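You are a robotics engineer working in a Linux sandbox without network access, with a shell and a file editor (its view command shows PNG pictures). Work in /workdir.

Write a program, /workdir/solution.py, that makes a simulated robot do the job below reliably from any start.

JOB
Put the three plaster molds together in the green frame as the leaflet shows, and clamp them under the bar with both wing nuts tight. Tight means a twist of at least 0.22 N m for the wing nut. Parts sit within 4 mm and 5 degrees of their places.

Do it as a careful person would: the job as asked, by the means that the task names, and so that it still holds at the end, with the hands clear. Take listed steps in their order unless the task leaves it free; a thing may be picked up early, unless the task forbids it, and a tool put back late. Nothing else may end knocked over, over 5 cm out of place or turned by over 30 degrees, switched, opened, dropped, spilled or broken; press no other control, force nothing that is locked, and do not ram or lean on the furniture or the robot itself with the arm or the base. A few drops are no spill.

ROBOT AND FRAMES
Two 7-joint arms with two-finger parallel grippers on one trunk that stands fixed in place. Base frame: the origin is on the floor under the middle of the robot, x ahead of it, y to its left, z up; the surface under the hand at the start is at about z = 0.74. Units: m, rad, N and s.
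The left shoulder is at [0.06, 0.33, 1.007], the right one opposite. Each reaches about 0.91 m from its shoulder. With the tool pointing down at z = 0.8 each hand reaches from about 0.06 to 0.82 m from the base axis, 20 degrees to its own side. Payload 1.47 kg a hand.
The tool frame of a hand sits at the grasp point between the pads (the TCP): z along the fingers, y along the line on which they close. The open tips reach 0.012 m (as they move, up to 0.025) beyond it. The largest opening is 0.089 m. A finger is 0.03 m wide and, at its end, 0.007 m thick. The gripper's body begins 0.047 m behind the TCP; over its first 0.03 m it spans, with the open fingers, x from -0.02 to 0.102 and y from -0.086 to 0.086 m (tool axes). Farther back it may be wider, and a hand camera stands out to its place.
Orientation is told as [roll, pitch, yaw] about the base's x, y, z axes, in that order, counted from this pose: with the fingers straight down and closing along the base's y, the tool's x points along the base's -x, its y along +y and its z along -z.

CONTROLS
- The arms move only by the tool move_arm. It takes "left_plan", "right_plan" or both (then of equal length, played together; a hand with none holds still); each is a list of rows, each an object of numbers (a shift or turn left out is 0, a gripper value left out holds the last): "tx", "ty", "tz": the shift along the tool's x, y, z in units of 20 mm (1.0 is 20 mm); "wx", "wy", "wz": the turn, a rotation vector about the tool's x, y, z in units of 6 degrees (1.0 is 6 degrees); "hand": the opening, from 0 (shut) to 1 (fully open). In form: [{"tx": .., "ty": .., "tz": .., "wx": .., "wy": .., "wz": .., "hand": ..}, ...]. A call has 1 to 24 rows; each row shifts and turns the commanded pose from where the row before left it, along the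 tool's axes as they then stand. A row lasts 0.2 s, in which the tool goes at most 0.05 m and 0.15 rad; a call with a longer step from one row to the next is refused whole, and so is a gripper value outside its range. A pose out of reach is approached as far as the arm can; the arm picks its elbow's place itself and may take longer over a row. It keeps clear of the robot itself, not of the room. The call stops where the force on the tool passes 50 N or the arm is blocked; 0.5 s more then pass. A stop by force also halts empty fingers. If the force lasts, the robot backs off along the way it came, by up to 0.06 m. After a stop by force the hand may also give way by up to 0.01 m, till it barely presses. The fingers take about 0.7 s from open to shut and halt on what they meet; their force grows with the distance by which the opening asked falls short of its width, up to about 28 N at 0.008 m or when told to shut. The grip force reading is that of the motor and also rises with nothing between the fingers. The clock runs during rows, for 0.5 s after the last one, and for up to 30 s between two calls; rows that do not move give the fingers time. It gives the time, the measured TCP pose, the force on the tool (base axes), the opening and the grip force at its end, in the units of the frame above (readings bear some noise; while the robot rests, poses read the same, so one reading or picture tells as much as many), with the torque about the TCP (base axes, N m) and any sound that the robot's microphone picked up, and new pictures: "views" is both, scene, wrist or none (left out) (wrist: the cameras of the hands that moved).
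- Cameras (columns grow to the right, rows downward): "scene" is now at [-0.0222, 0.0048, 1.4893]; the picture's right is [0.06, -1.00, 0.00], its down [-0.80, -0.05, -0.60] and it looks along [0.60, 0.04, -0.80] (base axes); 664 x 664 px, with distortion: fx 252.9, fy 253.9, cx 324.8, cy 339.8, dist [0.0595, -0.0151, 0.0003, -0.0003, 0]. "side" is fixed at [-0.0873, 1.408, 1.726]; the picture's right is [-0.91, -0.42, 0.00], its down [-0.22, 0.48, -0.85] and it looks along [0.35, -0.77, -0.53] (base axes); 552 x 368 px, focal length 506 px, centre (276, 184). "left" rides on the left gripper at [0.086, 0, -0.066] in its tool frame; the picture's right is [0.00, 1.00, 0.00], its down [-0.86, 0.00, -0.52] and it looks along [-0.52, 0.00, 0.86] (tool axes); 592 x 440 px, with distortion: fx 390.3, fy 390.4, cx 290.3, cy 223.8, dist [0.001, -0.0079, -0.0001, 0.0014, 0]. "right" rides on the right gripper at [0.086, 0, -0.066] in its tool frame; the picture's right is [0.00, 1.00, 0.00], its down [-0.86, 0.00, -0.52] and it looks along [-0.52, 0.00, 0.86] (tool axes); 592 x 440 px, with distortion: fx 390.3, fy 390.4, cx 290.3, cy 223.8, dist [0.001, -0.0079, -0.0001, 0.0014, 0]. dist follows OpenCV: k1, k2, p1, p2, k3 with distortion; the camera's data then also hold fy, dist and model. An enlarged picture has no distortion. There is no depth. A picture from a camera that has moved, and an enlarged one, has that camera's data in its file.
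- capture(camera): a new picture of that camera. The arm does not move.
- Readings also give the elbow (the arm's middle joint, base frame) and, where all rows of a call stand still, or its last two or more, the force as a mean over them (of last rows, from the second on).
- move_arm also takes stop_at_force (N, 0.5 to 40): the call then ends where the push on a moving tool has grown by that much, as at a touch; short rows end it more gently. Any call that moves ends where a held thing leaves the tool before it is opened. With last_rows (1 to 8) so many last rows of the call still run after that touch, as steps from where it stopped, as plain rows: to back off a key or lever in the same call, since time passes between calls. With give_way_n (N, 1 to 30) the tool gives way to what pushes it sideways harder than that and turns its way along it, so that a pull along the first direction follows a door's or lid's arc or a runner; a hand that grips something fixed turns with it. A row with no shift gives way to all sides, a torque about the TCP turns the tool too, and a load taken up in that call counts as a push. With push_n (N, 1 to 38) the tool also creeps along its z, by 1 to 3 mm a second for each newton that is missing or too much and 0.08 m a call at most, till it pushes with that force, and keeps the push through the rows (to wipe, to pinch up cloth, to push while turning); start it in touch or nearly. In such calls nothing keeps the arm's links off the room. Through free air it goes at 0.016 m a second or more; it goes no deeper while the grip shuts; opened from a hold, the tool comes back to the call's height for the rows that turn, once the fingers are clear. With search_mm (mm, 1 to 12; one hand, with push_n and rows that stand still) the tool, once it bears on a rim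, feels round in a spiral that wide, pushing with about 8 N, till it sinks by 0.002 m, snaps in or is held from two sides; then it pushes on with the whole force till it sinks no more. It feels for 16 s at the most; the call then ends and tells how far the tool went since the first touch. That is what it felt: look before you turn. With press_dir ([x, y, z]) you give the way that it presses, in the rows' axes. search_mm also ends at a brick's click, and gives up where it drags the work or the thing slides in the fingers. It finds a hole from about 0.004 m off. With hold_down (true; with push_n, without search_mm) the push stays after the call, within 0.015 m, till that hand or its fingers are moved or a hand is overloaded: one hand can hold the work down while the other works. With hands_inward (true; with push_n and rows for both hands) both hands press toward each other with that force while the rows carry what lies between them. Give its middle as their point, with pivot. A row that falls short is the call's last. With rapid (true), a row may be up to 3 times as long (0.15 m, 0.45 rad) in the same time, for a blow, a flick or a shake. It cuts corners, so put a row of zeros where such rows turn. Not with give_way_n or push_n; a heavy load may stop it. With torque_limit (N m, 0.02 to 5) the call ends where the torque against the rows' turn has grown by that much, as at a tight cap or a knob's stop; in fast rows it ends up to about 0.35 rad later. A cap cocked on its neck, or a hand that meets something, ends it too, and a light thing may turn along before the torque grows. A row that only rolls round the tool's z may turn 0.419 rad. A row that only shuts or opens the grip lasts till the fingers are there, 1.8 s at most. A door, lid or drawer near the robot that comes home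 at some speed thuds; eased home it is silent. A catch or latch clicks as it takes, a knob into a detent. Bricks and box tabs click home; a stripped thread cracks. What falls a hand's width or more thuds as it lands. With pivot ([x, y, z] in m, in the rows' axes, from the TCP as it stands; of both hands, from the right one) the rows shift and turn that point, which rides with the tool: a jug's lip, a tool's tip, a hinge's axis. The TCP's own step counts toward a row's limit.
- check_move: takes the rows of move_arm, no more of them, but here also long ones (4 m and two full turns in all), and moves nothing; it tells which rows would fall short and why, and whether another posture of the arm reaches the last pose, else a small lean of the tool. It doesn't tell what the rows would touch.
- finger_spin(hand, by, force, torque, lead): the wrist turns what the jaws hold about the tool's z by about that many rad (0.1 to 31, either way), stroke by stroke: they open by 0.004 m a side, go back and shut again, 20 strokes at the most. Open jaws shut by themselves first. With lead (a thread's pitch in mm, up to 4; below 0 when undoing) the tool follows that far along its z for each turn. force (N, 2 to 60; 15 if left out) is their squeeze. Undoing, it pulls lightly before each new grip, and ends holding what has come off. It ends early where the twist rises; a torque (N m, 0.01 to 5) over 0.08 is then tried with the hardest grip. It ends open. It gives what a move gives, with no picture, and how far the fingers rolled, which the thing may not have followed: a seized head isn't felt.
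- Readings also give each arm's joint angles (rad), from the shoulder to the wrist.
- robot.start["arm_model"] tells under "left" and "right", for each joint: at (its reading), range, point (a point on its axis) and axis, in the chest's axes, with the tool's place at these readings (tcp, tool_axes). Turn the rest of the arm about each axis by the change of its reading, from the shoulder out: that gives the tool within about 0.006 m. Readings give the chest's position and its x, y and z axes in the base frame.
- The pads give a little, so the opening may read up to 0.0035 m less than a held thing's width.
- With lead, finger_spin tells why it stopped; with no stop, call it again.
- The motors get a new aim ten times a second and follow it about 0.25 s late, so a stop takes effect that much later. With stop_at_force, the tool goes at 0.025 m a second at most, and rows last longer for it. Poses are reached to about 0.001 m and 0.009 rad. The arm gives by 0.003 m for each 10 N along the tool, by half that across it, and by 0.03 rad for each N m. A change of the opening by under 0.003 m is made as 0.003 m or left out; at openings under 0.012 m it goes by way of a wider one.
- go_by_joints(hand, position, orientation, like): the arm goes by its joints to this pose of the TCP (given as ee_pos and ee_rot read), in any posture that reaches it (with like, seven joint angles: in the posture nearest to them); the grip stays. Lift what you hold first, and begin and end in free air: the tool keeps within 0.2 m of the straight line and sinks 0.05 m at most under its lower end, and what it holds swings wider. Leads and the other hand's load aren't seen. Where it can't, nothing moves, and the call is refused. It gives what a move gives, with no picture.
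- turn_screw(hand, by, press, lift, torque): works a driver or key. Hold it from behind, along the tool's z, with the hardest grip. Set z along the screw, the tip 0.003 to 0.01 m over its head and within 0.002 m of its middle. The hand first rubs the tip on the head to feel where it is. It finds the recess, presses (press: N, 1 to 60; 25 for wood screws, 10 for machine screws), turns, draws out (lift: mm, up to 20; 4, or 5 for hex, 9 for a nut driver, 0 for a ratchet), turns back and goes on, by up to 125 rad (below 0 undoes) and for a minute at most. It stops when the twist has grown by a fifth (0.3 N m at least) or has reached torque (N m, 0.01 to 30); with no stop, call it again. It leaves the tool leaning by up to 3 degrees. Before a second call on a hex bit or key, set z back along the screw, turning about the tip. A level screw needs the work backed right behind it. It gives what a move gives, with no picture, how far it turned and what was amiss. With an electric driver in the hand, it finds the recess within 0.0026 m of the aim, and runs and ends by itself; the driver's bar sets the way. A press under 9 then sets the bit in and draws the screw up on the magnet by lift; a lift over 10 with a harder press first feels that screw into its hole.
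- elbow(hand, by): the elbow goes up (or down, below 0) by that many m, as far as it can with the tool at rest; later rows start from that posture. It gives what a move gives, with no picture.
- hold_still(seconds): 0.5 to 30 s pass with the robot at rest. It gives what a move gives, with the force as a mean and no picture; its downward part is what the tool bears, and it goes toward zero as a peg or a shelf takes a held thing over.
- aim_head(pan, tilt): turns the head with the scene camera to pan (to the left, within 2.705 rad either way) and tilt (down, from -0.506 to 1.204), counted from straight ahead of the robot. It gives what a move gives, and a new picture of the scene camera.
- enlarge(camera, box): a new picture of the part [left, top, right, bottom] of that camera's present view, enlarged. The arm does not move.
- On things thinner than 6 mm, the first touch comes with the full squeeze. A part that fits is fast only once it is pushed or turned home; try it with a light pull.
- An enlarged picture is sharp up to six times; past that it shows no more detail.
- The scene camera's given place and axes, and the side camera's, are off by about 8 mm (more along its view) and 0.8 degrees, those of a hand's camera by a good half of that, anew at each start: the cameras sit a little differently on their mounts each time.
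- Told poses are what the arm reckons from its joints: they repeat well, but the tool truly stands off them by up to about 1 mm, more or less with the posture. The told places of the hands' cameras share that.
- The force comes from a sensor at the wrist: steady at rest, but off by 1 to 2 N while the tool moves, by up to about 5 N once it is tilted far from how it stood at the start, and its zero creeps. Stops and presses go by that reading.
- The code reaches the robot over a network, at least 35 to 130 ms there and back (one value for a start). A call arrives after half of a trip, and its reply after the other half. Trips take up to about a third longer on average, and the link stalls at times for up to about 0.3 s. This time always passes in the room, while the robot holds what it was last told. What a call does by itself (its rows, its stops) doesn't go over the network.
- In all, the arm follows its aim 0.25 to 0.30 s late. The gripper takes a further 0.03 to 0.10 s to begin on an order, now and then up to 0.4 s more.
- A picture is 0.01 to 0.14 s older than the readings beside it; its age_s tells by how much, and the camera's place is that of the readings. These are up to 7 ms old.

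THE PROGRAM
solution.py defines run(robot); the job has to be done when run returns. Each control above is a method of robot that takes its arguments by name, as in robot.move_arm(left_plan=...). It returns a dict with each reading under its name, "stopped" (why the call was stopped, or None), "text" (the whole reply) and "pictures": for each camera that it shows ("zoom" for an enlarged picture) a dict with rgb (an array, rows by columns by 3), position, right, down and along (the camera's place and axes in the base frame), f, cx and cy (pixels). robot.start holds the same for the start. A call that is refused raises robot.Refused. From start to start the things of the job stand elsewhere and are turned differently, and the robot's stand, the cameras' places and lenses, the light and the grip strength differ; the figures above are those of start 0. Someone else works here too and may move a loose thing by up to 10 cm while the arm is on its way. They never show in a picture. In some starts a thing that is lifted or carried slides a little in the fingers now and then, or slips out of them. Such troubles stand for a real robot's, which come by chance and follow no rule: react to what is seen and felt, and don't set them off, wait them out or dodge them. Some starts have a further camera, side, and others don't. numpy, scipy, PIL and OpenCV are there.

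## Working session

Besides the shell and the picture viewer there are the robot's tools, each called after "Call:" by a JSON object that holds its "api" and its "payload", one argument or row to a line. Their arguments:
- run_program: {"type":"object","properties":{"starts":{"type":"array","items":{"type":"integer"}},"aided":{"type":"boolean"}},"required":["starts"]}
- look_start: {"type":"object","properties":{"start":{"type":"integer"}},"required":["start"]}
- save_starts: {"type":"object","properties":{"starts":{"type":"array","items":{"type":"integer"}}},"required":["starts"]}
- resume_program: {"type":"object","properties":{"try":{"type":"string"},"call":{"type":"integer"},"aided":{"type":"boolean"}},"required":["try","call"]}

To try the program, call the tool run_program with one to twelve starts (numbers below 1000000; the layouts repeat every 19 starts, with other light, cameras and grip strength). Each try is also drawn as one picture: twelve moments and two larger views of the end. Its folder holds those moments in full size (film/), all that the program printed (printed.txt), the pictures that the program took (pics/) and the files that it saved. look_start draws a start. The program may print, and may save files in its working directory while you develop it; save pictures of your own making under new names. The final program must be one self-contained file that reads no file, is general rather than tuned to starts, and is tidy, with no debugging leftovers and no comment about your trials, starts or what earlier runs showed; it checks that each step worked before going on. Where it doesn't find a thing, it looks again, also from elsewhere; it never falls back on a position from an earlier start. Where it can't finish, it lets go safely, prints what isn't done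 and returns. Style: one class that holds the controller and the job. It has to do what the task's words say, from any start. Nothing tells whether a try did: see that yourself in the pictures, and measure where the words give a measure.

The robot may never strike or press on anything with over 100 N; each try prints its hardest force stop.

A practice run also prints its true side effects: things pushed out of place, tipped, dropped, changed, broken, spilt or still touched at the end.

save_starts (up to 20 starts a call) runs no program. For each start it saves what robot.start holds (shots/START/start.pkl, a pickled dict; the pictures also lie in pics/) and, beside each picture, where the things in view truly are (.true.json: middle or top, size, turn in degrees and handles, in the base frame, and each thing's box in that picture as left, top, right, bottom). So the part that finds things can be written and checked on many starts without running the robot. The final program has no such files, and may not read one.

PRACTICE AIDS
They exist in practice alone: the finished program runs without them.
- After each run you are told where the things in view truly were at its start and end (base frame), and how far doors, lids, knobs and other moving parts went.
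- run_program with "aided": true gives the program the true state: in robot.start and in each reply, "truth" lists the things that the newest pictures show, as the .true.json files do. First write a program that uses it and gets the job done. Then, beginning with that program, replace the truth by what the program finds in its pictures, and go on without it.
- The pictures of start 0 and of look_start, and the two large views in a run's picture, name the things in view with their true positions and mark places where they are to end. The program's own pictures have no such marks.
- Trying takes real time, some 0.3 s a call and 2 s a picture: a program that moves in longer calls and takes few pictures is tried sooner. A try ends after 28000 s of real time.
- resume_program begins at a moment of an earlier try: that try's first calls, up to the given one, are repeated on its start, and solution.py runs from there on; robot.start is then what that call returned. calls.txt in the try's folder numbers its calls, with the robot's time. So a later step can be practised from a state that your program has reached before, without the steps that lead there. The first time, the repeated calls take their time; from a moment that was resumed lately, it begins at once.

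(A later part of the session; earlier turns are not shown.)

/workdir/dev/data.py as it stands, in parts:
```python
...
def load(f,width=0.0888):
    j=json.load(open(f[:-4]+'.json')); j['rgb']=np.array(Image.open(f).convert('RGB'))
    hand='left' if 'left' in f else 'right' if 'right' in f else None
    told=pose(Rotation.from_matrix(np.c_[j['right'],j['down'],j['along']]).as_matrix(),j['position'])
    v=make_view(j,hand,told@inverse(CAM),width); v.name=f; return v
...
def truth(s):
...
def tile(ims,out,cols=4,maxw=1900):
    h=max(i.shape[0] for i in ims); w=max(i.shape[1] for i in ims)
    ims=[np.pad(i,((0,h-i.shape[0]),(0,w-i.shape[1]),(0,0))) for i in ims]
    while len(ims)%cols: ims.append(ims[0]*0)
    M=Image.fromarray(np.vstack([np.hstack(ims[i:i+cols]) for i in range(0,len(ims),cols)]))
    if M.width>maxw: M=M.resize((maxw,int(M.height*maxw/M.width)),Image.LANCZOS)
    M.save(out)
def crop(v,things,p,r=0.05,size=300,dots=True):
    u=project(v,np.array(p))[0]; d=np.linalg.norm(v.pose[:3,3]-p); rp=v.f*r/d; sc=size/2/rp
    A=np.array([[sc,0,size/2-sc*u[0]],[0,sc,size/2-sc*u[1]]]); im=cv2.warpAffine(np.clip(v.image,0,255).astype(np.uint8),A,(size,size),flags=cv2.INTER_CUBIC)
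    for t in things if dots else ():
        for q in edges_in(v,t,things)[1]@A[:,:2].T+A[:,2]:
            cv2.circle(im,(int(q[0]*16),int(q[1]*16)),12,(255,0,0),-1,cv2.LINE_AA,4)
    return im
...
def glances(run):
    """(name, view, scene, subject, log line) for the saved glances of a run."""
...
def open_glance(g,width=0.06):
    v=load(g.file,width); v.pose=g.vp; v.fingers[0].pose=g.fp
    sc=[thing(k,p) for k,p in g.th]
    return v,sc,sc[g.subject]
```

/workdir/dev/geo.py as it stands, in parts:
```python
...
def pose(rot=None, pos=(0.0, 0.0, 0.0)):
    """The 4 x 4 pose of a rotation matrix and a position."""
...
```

```bash
cd /workdir/dev && ./lg ../runs/015_start2 | grep -v "  stop stopped\|depths" | sed -n '331,$p' | grep -v "park 12\.[0-9] w 0.046  lean [123] 1" | awk '/^MOVE|LOOK|off|thread|misfit|forget|found|aside|SURVEY|END/' | cut -c1-160; echo; ./lg ../runs/015_start3 |  awk '/^MOVE|LOOK|off|thread|misfit|forget|found|aside|SURVEY|END/' | cut -c1-160 | sed -n '28,$p'; head -5 ../runs/015_start2/calls.txt; cat ../runs/015_start2/printed.txt
```

```text
MOVE nut [335.7, 179.3, 759.2] yaw -99.2 tilt 120.5 right park 11.9 w 0.046  lean 1 1 to [0.335 0.18  0.759] t 1441.6
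MOVE nut [334.9, 186.6, 759.2] yaw -101.7 tilt 118.0 right park 7.6 w 0.046  lean 53 31 to [0.335 0.185 0.767] t 1581.8
  off 31.7 21.79
  off 31.6 21.08
LOOK FOR [0.335 0.187 0.759] [] t 1598.3
MOVE nut [332.3, 186.8, 759.4] yaw -106.1 tilt 114.3 right park 13.6 w 0.046  lean 4 4 to [0.33  0.185 0.759] t 1619.5
  off 3.0 0.21
MOVE nut [339.1, 192.4, 759.2] yaw -82.4 tilt 118.0 right park 7.5 w 0.046  lean 53 31 to [0.335 0.19  0.767] t 1770.7
  off 26.8 0.27
  off 29.0 0.18
  aside [0.335 0.19  0.767]
MOVE nut [326.4, 192.4, 763.0] yaw 82.9 tilt 35.1 right park 1.3 w 0.046  lean 2 17 to [0.325 0.19  0.766] t 1818.8
MOVE nut [326.7, 196.2, 764.0] yaw 2.6 tilt 0.0 right final 0.7 w 0.0033  lean 0 0 to [ 0.462 -0.1    0.902] t 1854.0
  thread True [0. 0. 0.] -31
  off 2.2 0.66
  misfit [1.3 0.9 0. ]
MOVE nut [235.8, -101.6, 754.4] yaw -41.3 tilt 134.1 left park 5.6 w 0.03 rough lean 0 0 to [ 0.305 -0.22   0.766] t 1965.3
MOVE nut [311.1, -212.6, 765.4] yaw 34.8 tilt 134.2 left park 3.1 w 0.028 rough lean 0 0 to [ 0.335 -0.1    0.765] t 2006.3
LOOK FOR [ 0.308 -0.21   0.765] [] t 2026.8
  forget nut [313.8, -214.3, 765.5] yaw 42.7 tilt 131.6 R0.51/0.67/1.20
  found nut [310.1, -223.6, 760.1] yaw 106.9 tilt 94.9 R0.58/0.90/0.76
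MOVE nut [310.1, -223.6, 760.1] yaw 106.9 tilt 94.9 right park 14.1 w 0.045 rough lean 0 62 to [0.335 0.06  0.767] t 2049.8
LOOK FOR [ 0.31  -0.224  0.76 ] [] t 2075.7
  forget nut [315.8, -225.6, 759.9] yaw 108.1 tilt 96.2 R0.58/0.90/0.76
  found nut [312.5, -231.0, 759.3] yaw 42.5 tilt 118.8 R0.60/0.90/0.77
MOVE nut [312.5, -231.0, 759.3] yaw 42.5 tilt 118.8 right park 13.9 w 0.046  lean 2 1 to [ 0.485 -0.21   0.759] t 2090.5
MOVE nut [485.6, -209.8, 759.2] yaw -79.4 tilt 119.3 left park 7.6 w 0.046  lean 54 31 to [ 0.485 -0.21   0.767] t 2135.1
MOVE nut [476.4, -211.1, 764.0] yaw 98.1 tilt 0.0 left final 0.9 w 0.0033  lean 0 0 to [0.461 0.201 0.902] t 2178.2
  off 2.0 0.38
  thread True [0. 0. 0.] 58
  misfit [0.7 0.7 0. ]
END t 2295.3

  misfit [1.6 0.  0.1]
MOVE collar [299.7, -427.6, 759.2] yaw 2.0 tilt 9.2 right final 2.5 w 0.052  lean 9 0 to [0.461 0.    0.853] t 660.0
  misfit [2.  0.  0.7]
SURVEY t 692.1
  found collar [546.6, -359.7, 764.0] yaw 125.3 tilt 0.0 R0.83/0.44/2.63
MOVE half [484.0, 87.2, 812.0] yaw -90.4 tilt 0.0 left final 0.4 w 0.052  lean 0 0 to [0.482 0.088 0.812] t 760.4
  misfit [0.4 0.  1.6]
MOVE collar [546.6, -359.7, 764.0] yaw 125.3 tilt 0.0 right final 1.0 w 0.052  lean 0 0 to [0.461 0.087 0.853] t 809.3
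  misfit [1.  0.  0.9]
MOVE bar [340.3, -0.9, 763.0] yaw -90.2 tilt 3.1 left final 0.9 w 0.044  lean 3 0 to [0.46  0.001 0.874] t 846.8
  misfit [0.9 0.  0.4]
MOVE nut [265.2, -19.0, 759.2] yaw 151.5 tilt 120.0 left park 12.5 w 0.046  lean 1 1 to [ 0.305 -0.21   0.759] t 896.3
MOVE nut [310.1, -210.0, 759.2] yaw -94.8 tilt 118.4 left park 12.1 w 0.046  lean 2 1 to [ 0.31  -0.21   0.759] t 938.9
MOVE nut [311.7, -210.0, 759.4] yaw -81.2 tilt 115.3 left park 12.7 w 0.046  lean 3 4 to [ 0.31  -0.21   0.759] t 980.0
  off 9.2 1.14
MOVE nut [314.7, -209.6, 759.3] yaw -79.7 tilt 117.7 left park 7.6 w 0.046  lean 53 31 to [ 0.315 -0.21   0.767] t 1021.4
  off 86.3 171.95
  off 94.8 148.14
LOOK FOR [ 0.315 -0.21   0.759] [] t 1033.7
  off 2.8 0.12
MOVE nut [253.8, 43.3, 759.9] yaw 135.5 tilt 117.4 right park 12.8 w 0.046  lean 5 1 to [0.31  0.165 0.759] t 1056.2
MOVE nut [314.1, 164.4, 759.2] yaw -116.1 tilt 118.2 right park 12.1 w 0.046  lean 2 1 to [0.315 0.165 0.759] t 1097.4
MOVE nut [316.9, 165.6, 759.4] yaw -120.0 tilt 115.9 right park 7.4 w 0.046  lean 51 31 to [0.315 0.165 0.767] t 1132.6
  off 44.9 76.6
  off 44.8 76.58
LOOK FOR [0.317 0.166 0.759] [] t 1147.6
  off 3.4 0.26
MOVE nut [316.5, 164.3, 759.6] yaw -124.1 tilt 111.5 right park 16.4 w 0.046 rough lean 0 9 to [0.315 0.165 0.759] t 1170.0
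LOOK FOR [0.317 0.166 0.76 ] [] t 1204.7
  forget nut [316.7, 165.3, 759.7] yaw -124.7 tilt 108.3 R0.65/0.93/1.25
  found nut [322.6, 172.5, 759.2] yaw 173.2 tilt 118.5 R0.70/0.93/0.75
MOVE nut [322.6, 172.5, 759.2] yaw 173.2 tilt 118.5 right park 12.0 w 0.046  lean 2 1 to [0.325 0.175 0.759] t 1226.6
  off 2.5 0.33
MOVE nut [329.9, 176.3, 759.3] yaw -95.7 tilt 119.9 right park 12.0 w 0.046  lean 1 1 to [0.33  0.175 0.759] t 1275.2
MOVE nut [327.5, 175.7, 759.2] yaw -103.3 tilt 119.4 right park 12.0 w 0.046  lean 1 1 to [0.33  0.175 0.759] t 1309.8
MOVE nut [331.5, 174.0, 759.5] yaw -106.1 tilt 118.1 right park 12.7 w 0.046  lean 4 4 to [0.33  0.175 0.759] t 1345.6
MOVE nut [334.9, 174.1, 759.2] yaw -99.0 tilt 118.6 right park 12.1 w 0.046  lean 2 1 to [0.335 0.175 0.759] t 1379.5
MOVE nut [333.2, 176.4, 759.3] yaw -91.7 tilt 120.0 right park 12.0 w 0.046  lean 1 1 to [0.335 0.175 0.759] t 1414.9
MOVE nut [338.8, 173.4, 759.3] yaw -104.6 tilt 117.7 right park 12.3 w 0.046  lean 3 1 to [0.34  0.175 0.759] t 1450.3
MOVE nut [343.5, 172.9, 759.1] yaw -100.1 tilt 119.9 right park 11.9 w 0.046  lean 1 1 to [0.34  0.175 0.759] t 1485.7
MOVE nut [334.9, 174.7, 759.2] yaw -99.4 tilt 121.1 right park 11.9 w 0.046  lean 1 1 to [0.335 0.175 0.759] t 1521.4
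MOVE nut [338.4, 173.2, 759.2] yaw -103.6 tilt 118.7 right park 12.1 w 0.046  lean 2 1 to [0.34  0.175 0.759] t 1554.1
MOVE nut [337.2, 176.5, 759.2] yaw -92.4 tilt 120.3 right park 11.9 w 0.046  lean 1 1 to [0.335 0.175 0.759] t 1588.7
MOVE nut [333.8, 175.7, 759.1] yaw -98.9 tilt 120.0 right park 11.8 w 0.046  lean 0 1 to [0.335 0.175 0.759] t 1623.3
MOVE nut [338.4, 173.2, 759.2] yaw -105.0 tilt 118.5 right park 12.2 w 0.046  lean 2 1 to [0.34  0.175 0.759] t 1657.2
MOVE nut [343.4, 174.1, 759.2] yaw -99.8 tilt 118.3 right park 12.1 w 0.046  lean 2 1 to [0.34  0.175 0.759] t 1692.8
MOVE nut [342.8, 173.9, 759.1] yaw -98.9 tilt 119.5 right park 12.0 w 0.046  lean 1 1 to [0.34  0.175 0.759] t 1728.0
MOVE nut [343.8, 174.2, 759.2] yaw -98.2 tilt 118.3 right park 12.0 w 0.046  lean 2 1 to [0.34  0.175 0.759] t 1763.1
MOVE nut [341.2, 174.3, 759.1] yaw -98.2 tilt 119.5 right park 11.9 w 0.046  lean 1 1 to [0.34  0.175 0.759] t 1797.1
MOVE nut [340.9, 174.5, 759.2] yaw -97.7 tilt 119.4 right park 7.6 w 0.046  lean 54 31 to [0.34  0.175 0.767] t 1831.3
  off 45.3 71.34
  off 53.6 63.68
LOOK FOR [0.341 0.174 0.759] [] t 1846.5
  off 3.2 0.41
MOVE nut [338.8, 173.4, 759.7] yaw -90.9 tilt 107.9 right park 17.2 w 0.046 rough lean 0 12 to [0.34  0.175 0.759] t 1868.5
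  off 3.3 0.42
LOOK FOR [0.339 0.175 0.76 ] [] t 1903.5
  forget nut [332.0, 175.4, 759.8] yaw -90.9 tilt 106.2 R0.70/0.93/0.75
  found nut [335.6, 169.4, 759.8] yaw -18.9 tilt 100.0 R0.67/0.90/0.79
MOVE nut [335.6, 169.4, 759.8] yaw -18.9 tilt 100.0 left park 11.7 w 0.046 rough lean 0 67 to [ 0.335 -0.11   0.767] t 1925.6
LOOK FOR [0.336 0.17  0.76 ] [] t 1956.8
  forget nut [329.1, 170.6, 765.0] yaw -23.3 tilt 99.8 R0.67/0.90/0.79
  found nut [333.7, 192.9, 764.0] yaw 116.3 tilt 0.0 R0.71/0.76/0.73
MOVE nut [333.7, 192.9, 764.0] yaw 116.3 tilt 0.0 right final 0.4 w 0.0033  lean 0 0 to [0.463 0.148 0.902] t 1970.5
  thread True [-0.1 -0.2  0.1] 9
  misfit [0.8 0.  3. ]
MOVE nut [460.5, 150.0, 898.0] yaw 140.5 tilt 8.9 left final 0.3 w 0.0033  lean 9 0 to [0.461 0.15  0.902] t 2108.6
  off 14.6 0.96
  aside [0.465 0.235 0.764]
  forget nut [461.2, 149.1, 938.3] yaw 142.9 tilt 7.4 R0.71/0.76/0.73
LOOK FOR [0.464 0.146 0.965] ['nut'] t 2134.3
SURVEY t 2149.4
MOVE nut [310.5, -208.5, 759.8] yaw -83.7 tilt 101.6 left park 20.6 w 0.046 rough lean 0 20 to [ 0.31  -0.21   0.759] t 2222.0
LOOK FOR [ 0.312 -0.209  0.76 ] ['nut'] t 2277.5
MOVE nut [308.2, -209.3, 759.9] yaw -84.1 tilt 99.3 left park 12.8 w 0.046 rough lean 0 66 to [ 0.31  -0.21   0.767] t 2299.8
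LOOK FOR [ 0.31 -0.21  0.76] ['nut'] t 2330.5
  forget nut [308.1, -214.6, 759.9] yaw -82.8 tilt 99.6 R0.67/0.94/1.28
  found nut [294.4, -214.4, 760.0] yaw -124.4 tilt 100.1 R0.68/0.88/0.75
MOVE nut [294.4, -214.4, 760.0] yaw -124.4 tilt 100.1 left park 11.4 w 0.046 rough lean 0 67 to [ 0.305 -0.215  0.767] t 2352.6
LOOK FOR [ 0.296 -0.216  0.76 ] ['nut'] t 2381.9
  forget nut [301.2, -219.4, 759.9] yaw -122.4 tilt 100.5 R0.68/0.88/0.75
  found nut [317.1, -230.6, 764.0] yaw 145.1 tilt 0.0 R0.69/0.75/0.71
MOVE nut [317.1, -230.6, 764.0] yaw 145.1 tilt 0.0 right final 1.8 w 0.0033  lean 0 0 to [ 0.461 -0.148  0.902] t 2404.5
  thread True [0. 0. 0.] 8
  misfit [0.7 0.5 0. ]
SURVEY t 2529.8
  off 2.0 0.42
END t 2631.6
1 1.3 s move_arm
2 6.9 s move_arm
3 8.3 s move_arm
4 9.8 s move_arm
5 15.3 s move_arm
The molds are together and clamped.
```

```bash
cd /workdir/dev && cat > /tmp/t.py <<'E'
from data import *
for s in range(19):
    t=truth(s)
    print(s,'frame',[o[1][:2].round(2).tolist() for o in t if o[0]=='frame'],'nuts',[(o[1].round(3).tolist(),round(o[2]),round(o[3])) for o in t if o[0]=='nut'], 'tilted',[(o[0],round(o[3])) for o in t if o[0]!='nut' and o[3]>3])
st=pickle.load(open('/workdir/shots/0/start.pkl','rb'))
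m=st['arm_model']['left']
for k in m: print(k,np.array(m[k]).round(3).tolist())
E
./py /tmp/t.py
```

```text
0 frame [[0.61, 0.05]] nuts [([0.363, 0.246, 0.751], 128, 0), ([0.42, -0.06, 0.763], -90, 0)] tilted [('foot', 11), ('collar', 9), ('collar', 23), ('collar', 18)]
1 frame [[0.51, -0.05]] nuts [([0.264, 0.167, 0.751], 113, 0), ([0.319, -0.079, 0.759], -172, 119)] tilted [('collar', 9), ('collar', 13)]
2 frame [[0.46, 0.05]] nuts [([0.236, -0.101, 0.757], -44, 141), ([0.277, 0.003, 0.759], 47, 119)] tilted [('foot', 15), ('collar', 10)]
3 frame [[0.46, 0.0]] nuts [([0.265, -0.017, 0.759], 152, 119), ([0.252, 0.041, 0.759], 135, 119)] tilted [('foot', 13), ('half', 90), ('collar', 8), ('collar', 9)]
4 frame [[0.46, 0.0]] nuts [([0.262, 0.16, 0.759], -150, 119), ([0.261, -0.069, 0.759], -173, 119)] tilted [('foot', 10), ('collar', 9), ('collar', 10)]
5 frame [[0.56, 0.05]] nuts [([0.368, -0.055, 0.759], 68, 119), ([0.351, 0.04, 0.759], 94, 119)] tilted [('foot', 8), ('collar', 8), ('foot', 16)]
6 frame [[0.51, 0.05]] nuts [([0.338, 0.262, 0.759], 40, 119), ([0.32, -0.344, 0.753], -163, 69)] tilted [('foot', 12), ('collar', 9)]
7 frame [[0.51, -0.05]] nuts [([0.327, -0.096, 0.759], 4, 119), ([0.335, -0.171, 0.759], 116, 119)] tilted [('collar', 9), ('collar', 17), ('foot', 13)]
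8 frame [[0.56, 0.1]] nuts [([0.334, 0.098, 0.757], -172, 140), ([0.351, 0.263, 0.759], 120, 119)] tilted [('foot', 17), ('collar', 16), ('collar', 22), ('foot', 13)]
9 frame [[0.51, 0.05]] nuts [([0.319, 0.201, 0.759], -17, 119), ([0.279, 0.065, 0.751], 129, 84)] tilted [('foot', 13), ('collar', 9)]
10 frame [[0.56, -0.05]] nuts [([0.364, 0.116, 0.759], 132, 119), ([0.342, -0.163, 0.757], -179, 141)] tilted [('foot', 12), ('collar', 8), ('collar', 8)]
11 frame [[0.46, 0.0]] nuts [([0.254, 0.075, 0.759], 43, 119), ([0.268, -0.088, 0.759], -136, 119)] tilted []
12 frame [[0.46, -0.05]] nuts [([0.253, 0.105, 0.759], 17, 119), ([0.276, -0.263, 0.759], 35, 119)] tilted [('foot', 12), ('collar', 9)]
13 frame [[0.51, -0.05]] nuts [([0.292, -0.021, 0.759], 41, 119), ([0.328, -0.111, 0.759], -5, 119)] tilted [('foot', 12), ('collar', 16)]
14 frame [[0.56, 0.05]] nuts [([0.342, 0.193, 0.759], 116, 119), ([0.439, -0.172, 0.759], -137, 119)] tilted [('foot', 11), ('collar', 10)]
15 frame [[0.46, 0.05]] nuts [([0.272, 0.02, 0.759], 80, 119), ([0.259, -0.273, 0.759], 103, 119)] tilted [('collar', 10), ('foot', 14), ('collar', 8)]
16 frame [[0.51, 0.0]] nuts [([0.331, 0.147, 0.759], -22, 119), ([0.305, -0.002, 0.759], 131, 119)] tilted [('half', 90), ('collar', 8)]
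17 frame [[0.51, 0.0]] nuts [([0.32, 0.11, 0.763], -90, 0), ([0.36, -0.227, 0.759], -59, 119)] tilted [('half', 90), ('collar', 14)]
18 frame [[0.56, 0.0]] nuts [([0.361, 0.133, 0.759], -10, 119), ([0.348, 0.037, 0.759], -23, 123)] tilted [('foot', 13)]
at [0.65, -0.417, -0.291, 2.234, -0.12, 1.311, -2.727]
range [[-3.054, 3.054], [-2.025, 2.059], [-3.054, 3.054], [-0.052, 3.159], [-3.054, 3.054], [-1.658, 3.107], [-3.054, 3.054]]
point [[0.06, 0.33, 0.0], [0.06, 0.33, 0.0], [-0.035, 0.402, 0.268], [0.011, 0.386, 0.288], [0.336, 0.253, 0.275], [0.336, 0.253, 0.275], [0.406, 0.223, 0.178]]
axis [[0.0, 0.0, -1.0], [0.605, 0.796, 0.0], [0.323, -0.245, -0.914], [0.371, 0.921, -0.116], [-0.885, 0.389, 0.257], [0.402, 0.916, -0.0], [-0.0, 0.0, 1.0]]Traceback (most recent call last):
  File "/tmp/t.py", line 7, in <module>
    for k in m: print(k,np.array(m[k]).round(3).tolist())
                        ~~~~~~~~~~~~~~~~~~~~^^^
numpy._core._exceptions._UFuncOutputCastingError: Cannot cast ufunc 'multiply' output from dtype('float64') to dtype('bool') with casting rule 'same_kind'
```

```bash
cd /workdir/runs/015_start2 && python3 -c "
from PIL import Image
ims=[Image.open('g%03d.jpg'%i) for i in (38,41,43,30,32,63)]
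W,H=ims[0].size
m=Image.new('RGB',(3*W,2*H))
for k,i in enumerate(ims): m.paste(i,((k%3)*W,(k//3)*H))
m.save('/tmp/m.png')"
cd /workdir/dev && cat > /tmp/b3.py <<'E'
from data import *
run=sys.argv[1]; G=glances(run); ims=[]
r=float(sys.argv[2])
for n in sys.argv[3:]:
    v,sc,it=open_glance(G['g%03d'%int(n)])
    ims.append(np.vstack([crop(v,sc,it.pose[:3,3],r,310,False),crop(v,sc,it.pose[:3,3],r,310)]))
tile(ims,'/tmp/m2.png',6)
E
./py /tmp/b3.py /workdir/runs/015_start2 0.035 84 85 86 87 91 92
```

```text
(no output)
```

View /tmp/m.png

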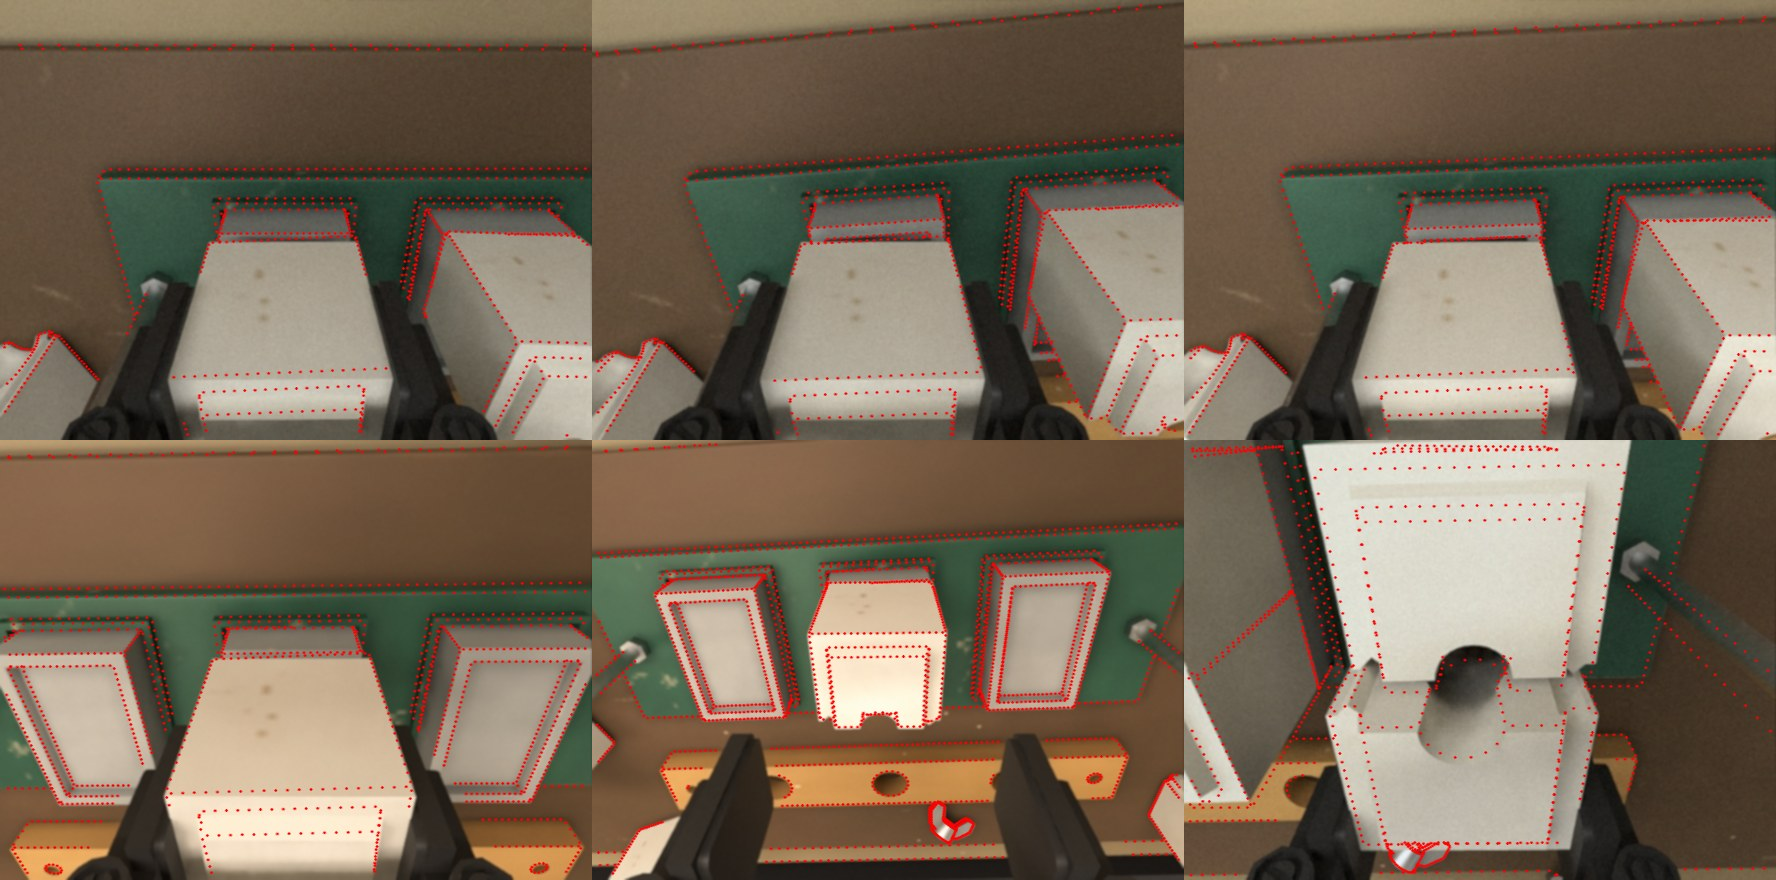

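View /tmp/m2.png

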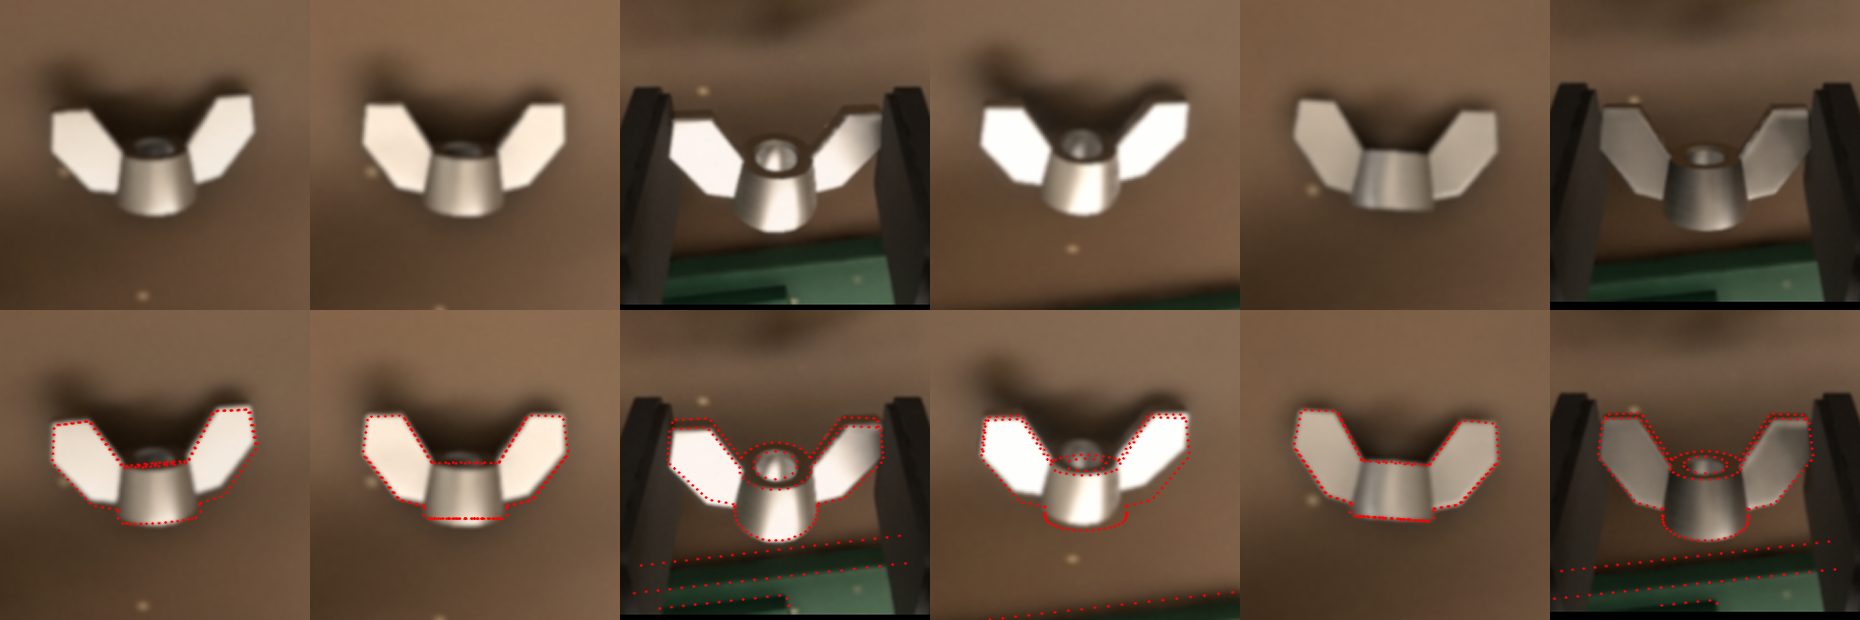

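```bash
cd /workdir/dev && ./lg ../runs/015_start3 | grep -A7 "rough" | grep -v "^--" | cut -c1-150 | head -70
```

```text
MOVE nut [316.5, 164.3, 759.6] yaw -124.1 tilt 111.5 right park 16.4 w 0.046 rough lean 0 9 to [0.315 0.165 0.759] t 1170.0
  g085  nut [316.7, 165.9, 759.7] yaw -122.6 tilt 109.1 e0.78 c0.77 l0.24 moved [0.1 1.7 0.1 0.8 2.4 1.3] dz -0.8
  depths [-6.7, -6.7, -6.8]
  width 0.0183 0.046 [ 0.9  1.  -3.8]
LOOK FOR [0.317 0.166 0.76 ] [] t 1204.7
  forget nut [316.7, 165.3, 759.7] yaw -124.7 tilt 108.3 R0.65/0.93/1.25
  found nut [322.6, 172.5, 759.2] yaw 173.2 tilt 118.5 R0.70/0.93/0.75
MOVE nut [322.6, 172.5, 759.2] yaw 173.2 tilt 118.5 right park 12.0 w 0.046  lean 2 1 to [0.325 0.175 0.759] t 1226.6
MOVE nut [338.8, 173.4, 759.7] yaw -90.9 tilt 107.9 right park 17.2 w 0.046 rough lean 0 12 to [0.34  0.175 0.759] t 1868.5
  off 3.3 0.42
  g137  nut [338.5, 175.0, 759.8] yaw -92.1 tilt 106.6 e0.80 c0.70 l0.23 moved [-0.3  1.6  0.   0.9  1.2 -1.1] dz -1.2
  depths [-6.7, -6.8, -6.8]
  width 0.0168 0.046 [-0.8  0.4 -2.5]
LOOK FOR [0.339 0.175 0.76 ] [] t 1903.5
  forget nut [332.0, 175.4, 759.8] yaw -90.9 tilt 106.2 R0.70/0.93/0.75
  found nut [335.6, 169.4, 759.8] yaw -18.9 tilt 100.0 R0.67/0.90/0.79
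MOVE nut [335.6, 169.4, 759.8] yaw -18.9 tilt 100.0 left park 11.7 w 0.046 rough lean 0 67 to [ 0.335 -0.11   0.767] t 1925.6
  g138  nut [335.8, 170.1, 759.9] yaw -19.0 tilt 100.3 e0.73 c0.79 l0.24 moved [ 0.2  0.7  0.   0.1 -0.6 -0.2] dz -1.8
  depths [-4.1, -4.1, -4.1]
  width 0.0183 0.046 [ 0.  0. -1.]
LOOK FOR [0.336 0.17  0.76 ] [] t 1956.8
  forget nut [329.1, 170.6, 765.0] yaw -23.3 tilt 99.8 R0.67/0.90/0.79
  found nut [333.7, 192.9, 764.0] yaw 116.3 tilt 0.0 R0.71/0.76/0.73
MOVE nut [333.7, 192.9, 764.0] yaw 116.3 tilt 0.0 right final 0.4 w 0.0033  lean 0 0 to [0.463 0.148 0.902] t 1970.5
MOVE nut [310.5, -208.5, 759.8] yaw -83.7 tilt 101.6 left park 20.6 w 0.046 rough lean 0 20 to [ 0.31  -0.21   0.759] t 2222.0
  g144  nut [312.3, -209.3, 759.9] yaw -83.4 tilt 101.4 e0.78 c0.76 l0.24 moved [ 1.7 -0.8  0.1 -0.4  0.2  0.2] dz -2.0
  depths [-13.3, -13.3, -13.3]
  stop stopped in row 1 (left hand): the held thing left the tool [-0.6 -0.8  1.6] [ 0.12 -0.08  0.01]
  width 0.0 0.046 [-0.8 -2.2 -6.1]
LOOK FOR [ 0.312 -0.209  0.76 ] ['nut'] t 2277.5
MOVE nut [308.2, -209.3, 759.9] yaw -84.1 tilt 99.3 left park 12.8 w 0.046 rough lean 0 66 to [ 0.31  -0.21   0.767] t 2299.8
  g145  nut [310.1, -210.2, 759.9] yaw -83.1 tilt 100.8 e0.76 c0.72 l0.24 moved [ 1.9 -0.9 -0.   0.3 -1.4  1.3] dz -1.8
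  depths [-4.1, -4.1, -4.1]
  width 0.0204 0.046 [-1.6 -2.1 -9.2]
LOOK FOR [ 0.31 -0.21  0.76] ['nut'] t 2330.5
  forget nut [308.1, -214.6, 759.9] yaw -82.8 tilt 99.6 R0.67/0.94/1.28
  found nut [294.4, -214.4, 760.0] yaw -124.4 tilt 100.1 R0.68/0.88/0.75
MOVE nut [294.4, -214.4, 760.0] yaw -124.4 tilt 100.1 left park 11.4 w 0.046 rough lean 0 67 to [ 0.305 -0.215  0.767] t 2352.6
  g146  nut [295.7, -215.5, 759.8] yaw -124.5 tilt 101.1 e0.80 c0.72 l0.24 moved [ 1.3 -1.1 -0.2 -1.7 -0.  -0.3] dz -0.5
  depths [-3.2, -3.3, -3.3]
  width 0.0039 0.046 [ 0.2 -0.1 -0.6]
LOOK FOR [ 0.296 -0.216  0.76 ] ['nut'] t 2381.9
  forget nut [301.2, -219.4, 759.9] yaw -122.4 tilt 100.5 R0.68/0.88/0.75
  found nut [317.1, -230.6, 764.0] yaw 145.1 tilt 0.0 R0.69/0.75/0.71
MOVE nut [317.1, -230.6, 764.0] yaw 145.1 tilt 0.0 right final 1.8 w 0.0033  lean 0 0 to [ 0.461 -0.148  0.902] t 2404.5
```

```bash
cd /workdir/dev && ./py /tmp/b3.py /workdir/runs/015_start3 0.035 85 137 138 144 145 146; ./lg ../runs/015_start3 | grep -B3 -A12 "lean 51 31" | cut -c1-150
```

```text
  stop stopped in row 11 (right hand): force [0.2 0.1 0.9] [0.   0.04 0.04]
  down at [0.2 0.5 0.5]
  g084  nut [316.9, 165.6, 759.4] yaw -120.0 tilt 115.9 e0.65 c0.81 l0.22 moved [1.9 0.6 0.2 1.1 2.9 0. ] dz -0.6
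MOVE nut [316.9, 165.6, 759.4] yaw -120.0 tilt 115.9 right park 7.4 w 0.046  lean 51 31 to [0.315 0.165 0.767] t 1132.6
  off 44.9 76.6
  off 44.8 76.58
LOOK FOR [0.317 0.166 0.759] [] t 1147.6
  off 3.4 0.26
MOVE nut [316.5, 164.3, 759.6] yaw -124.1 tilt 111.5 right park 16.4 w 0.046 rough lean 0 9 to [0.315 0.165 0.759] t 1170.0
  g085  nut [316.7, 165.9, 759.7] yaw -122.6 tilt 109.1 e0.78 c0.77 l0.24 moved [0.1 1.7 0.1 0.8 2.4 1.3] dz -0.8
  depths [-6.7, -6.7, -6.8]
  width 0.0183 0.046 [ 0.9  1.  -3.8]
LOOK FOR [0.317 0.166 0.76 ] [] t 1204.7
  forget nut [316.7, 165.3, 759.7] yaw -124.7 tilt 108.3 R0.65/0.93/1.25
  found nut [322.6, 172.5, 759.2] yaw 173.2 tilt 118.5 R0.70/0.93/0.75
MOVE nut [322.6, 172.5, 759.2] yaw 173.2 tilt 118.5 right park 12.0 w 0.046  lean 2 1 to [0.325 0.175 0.759] t 1226.6
```

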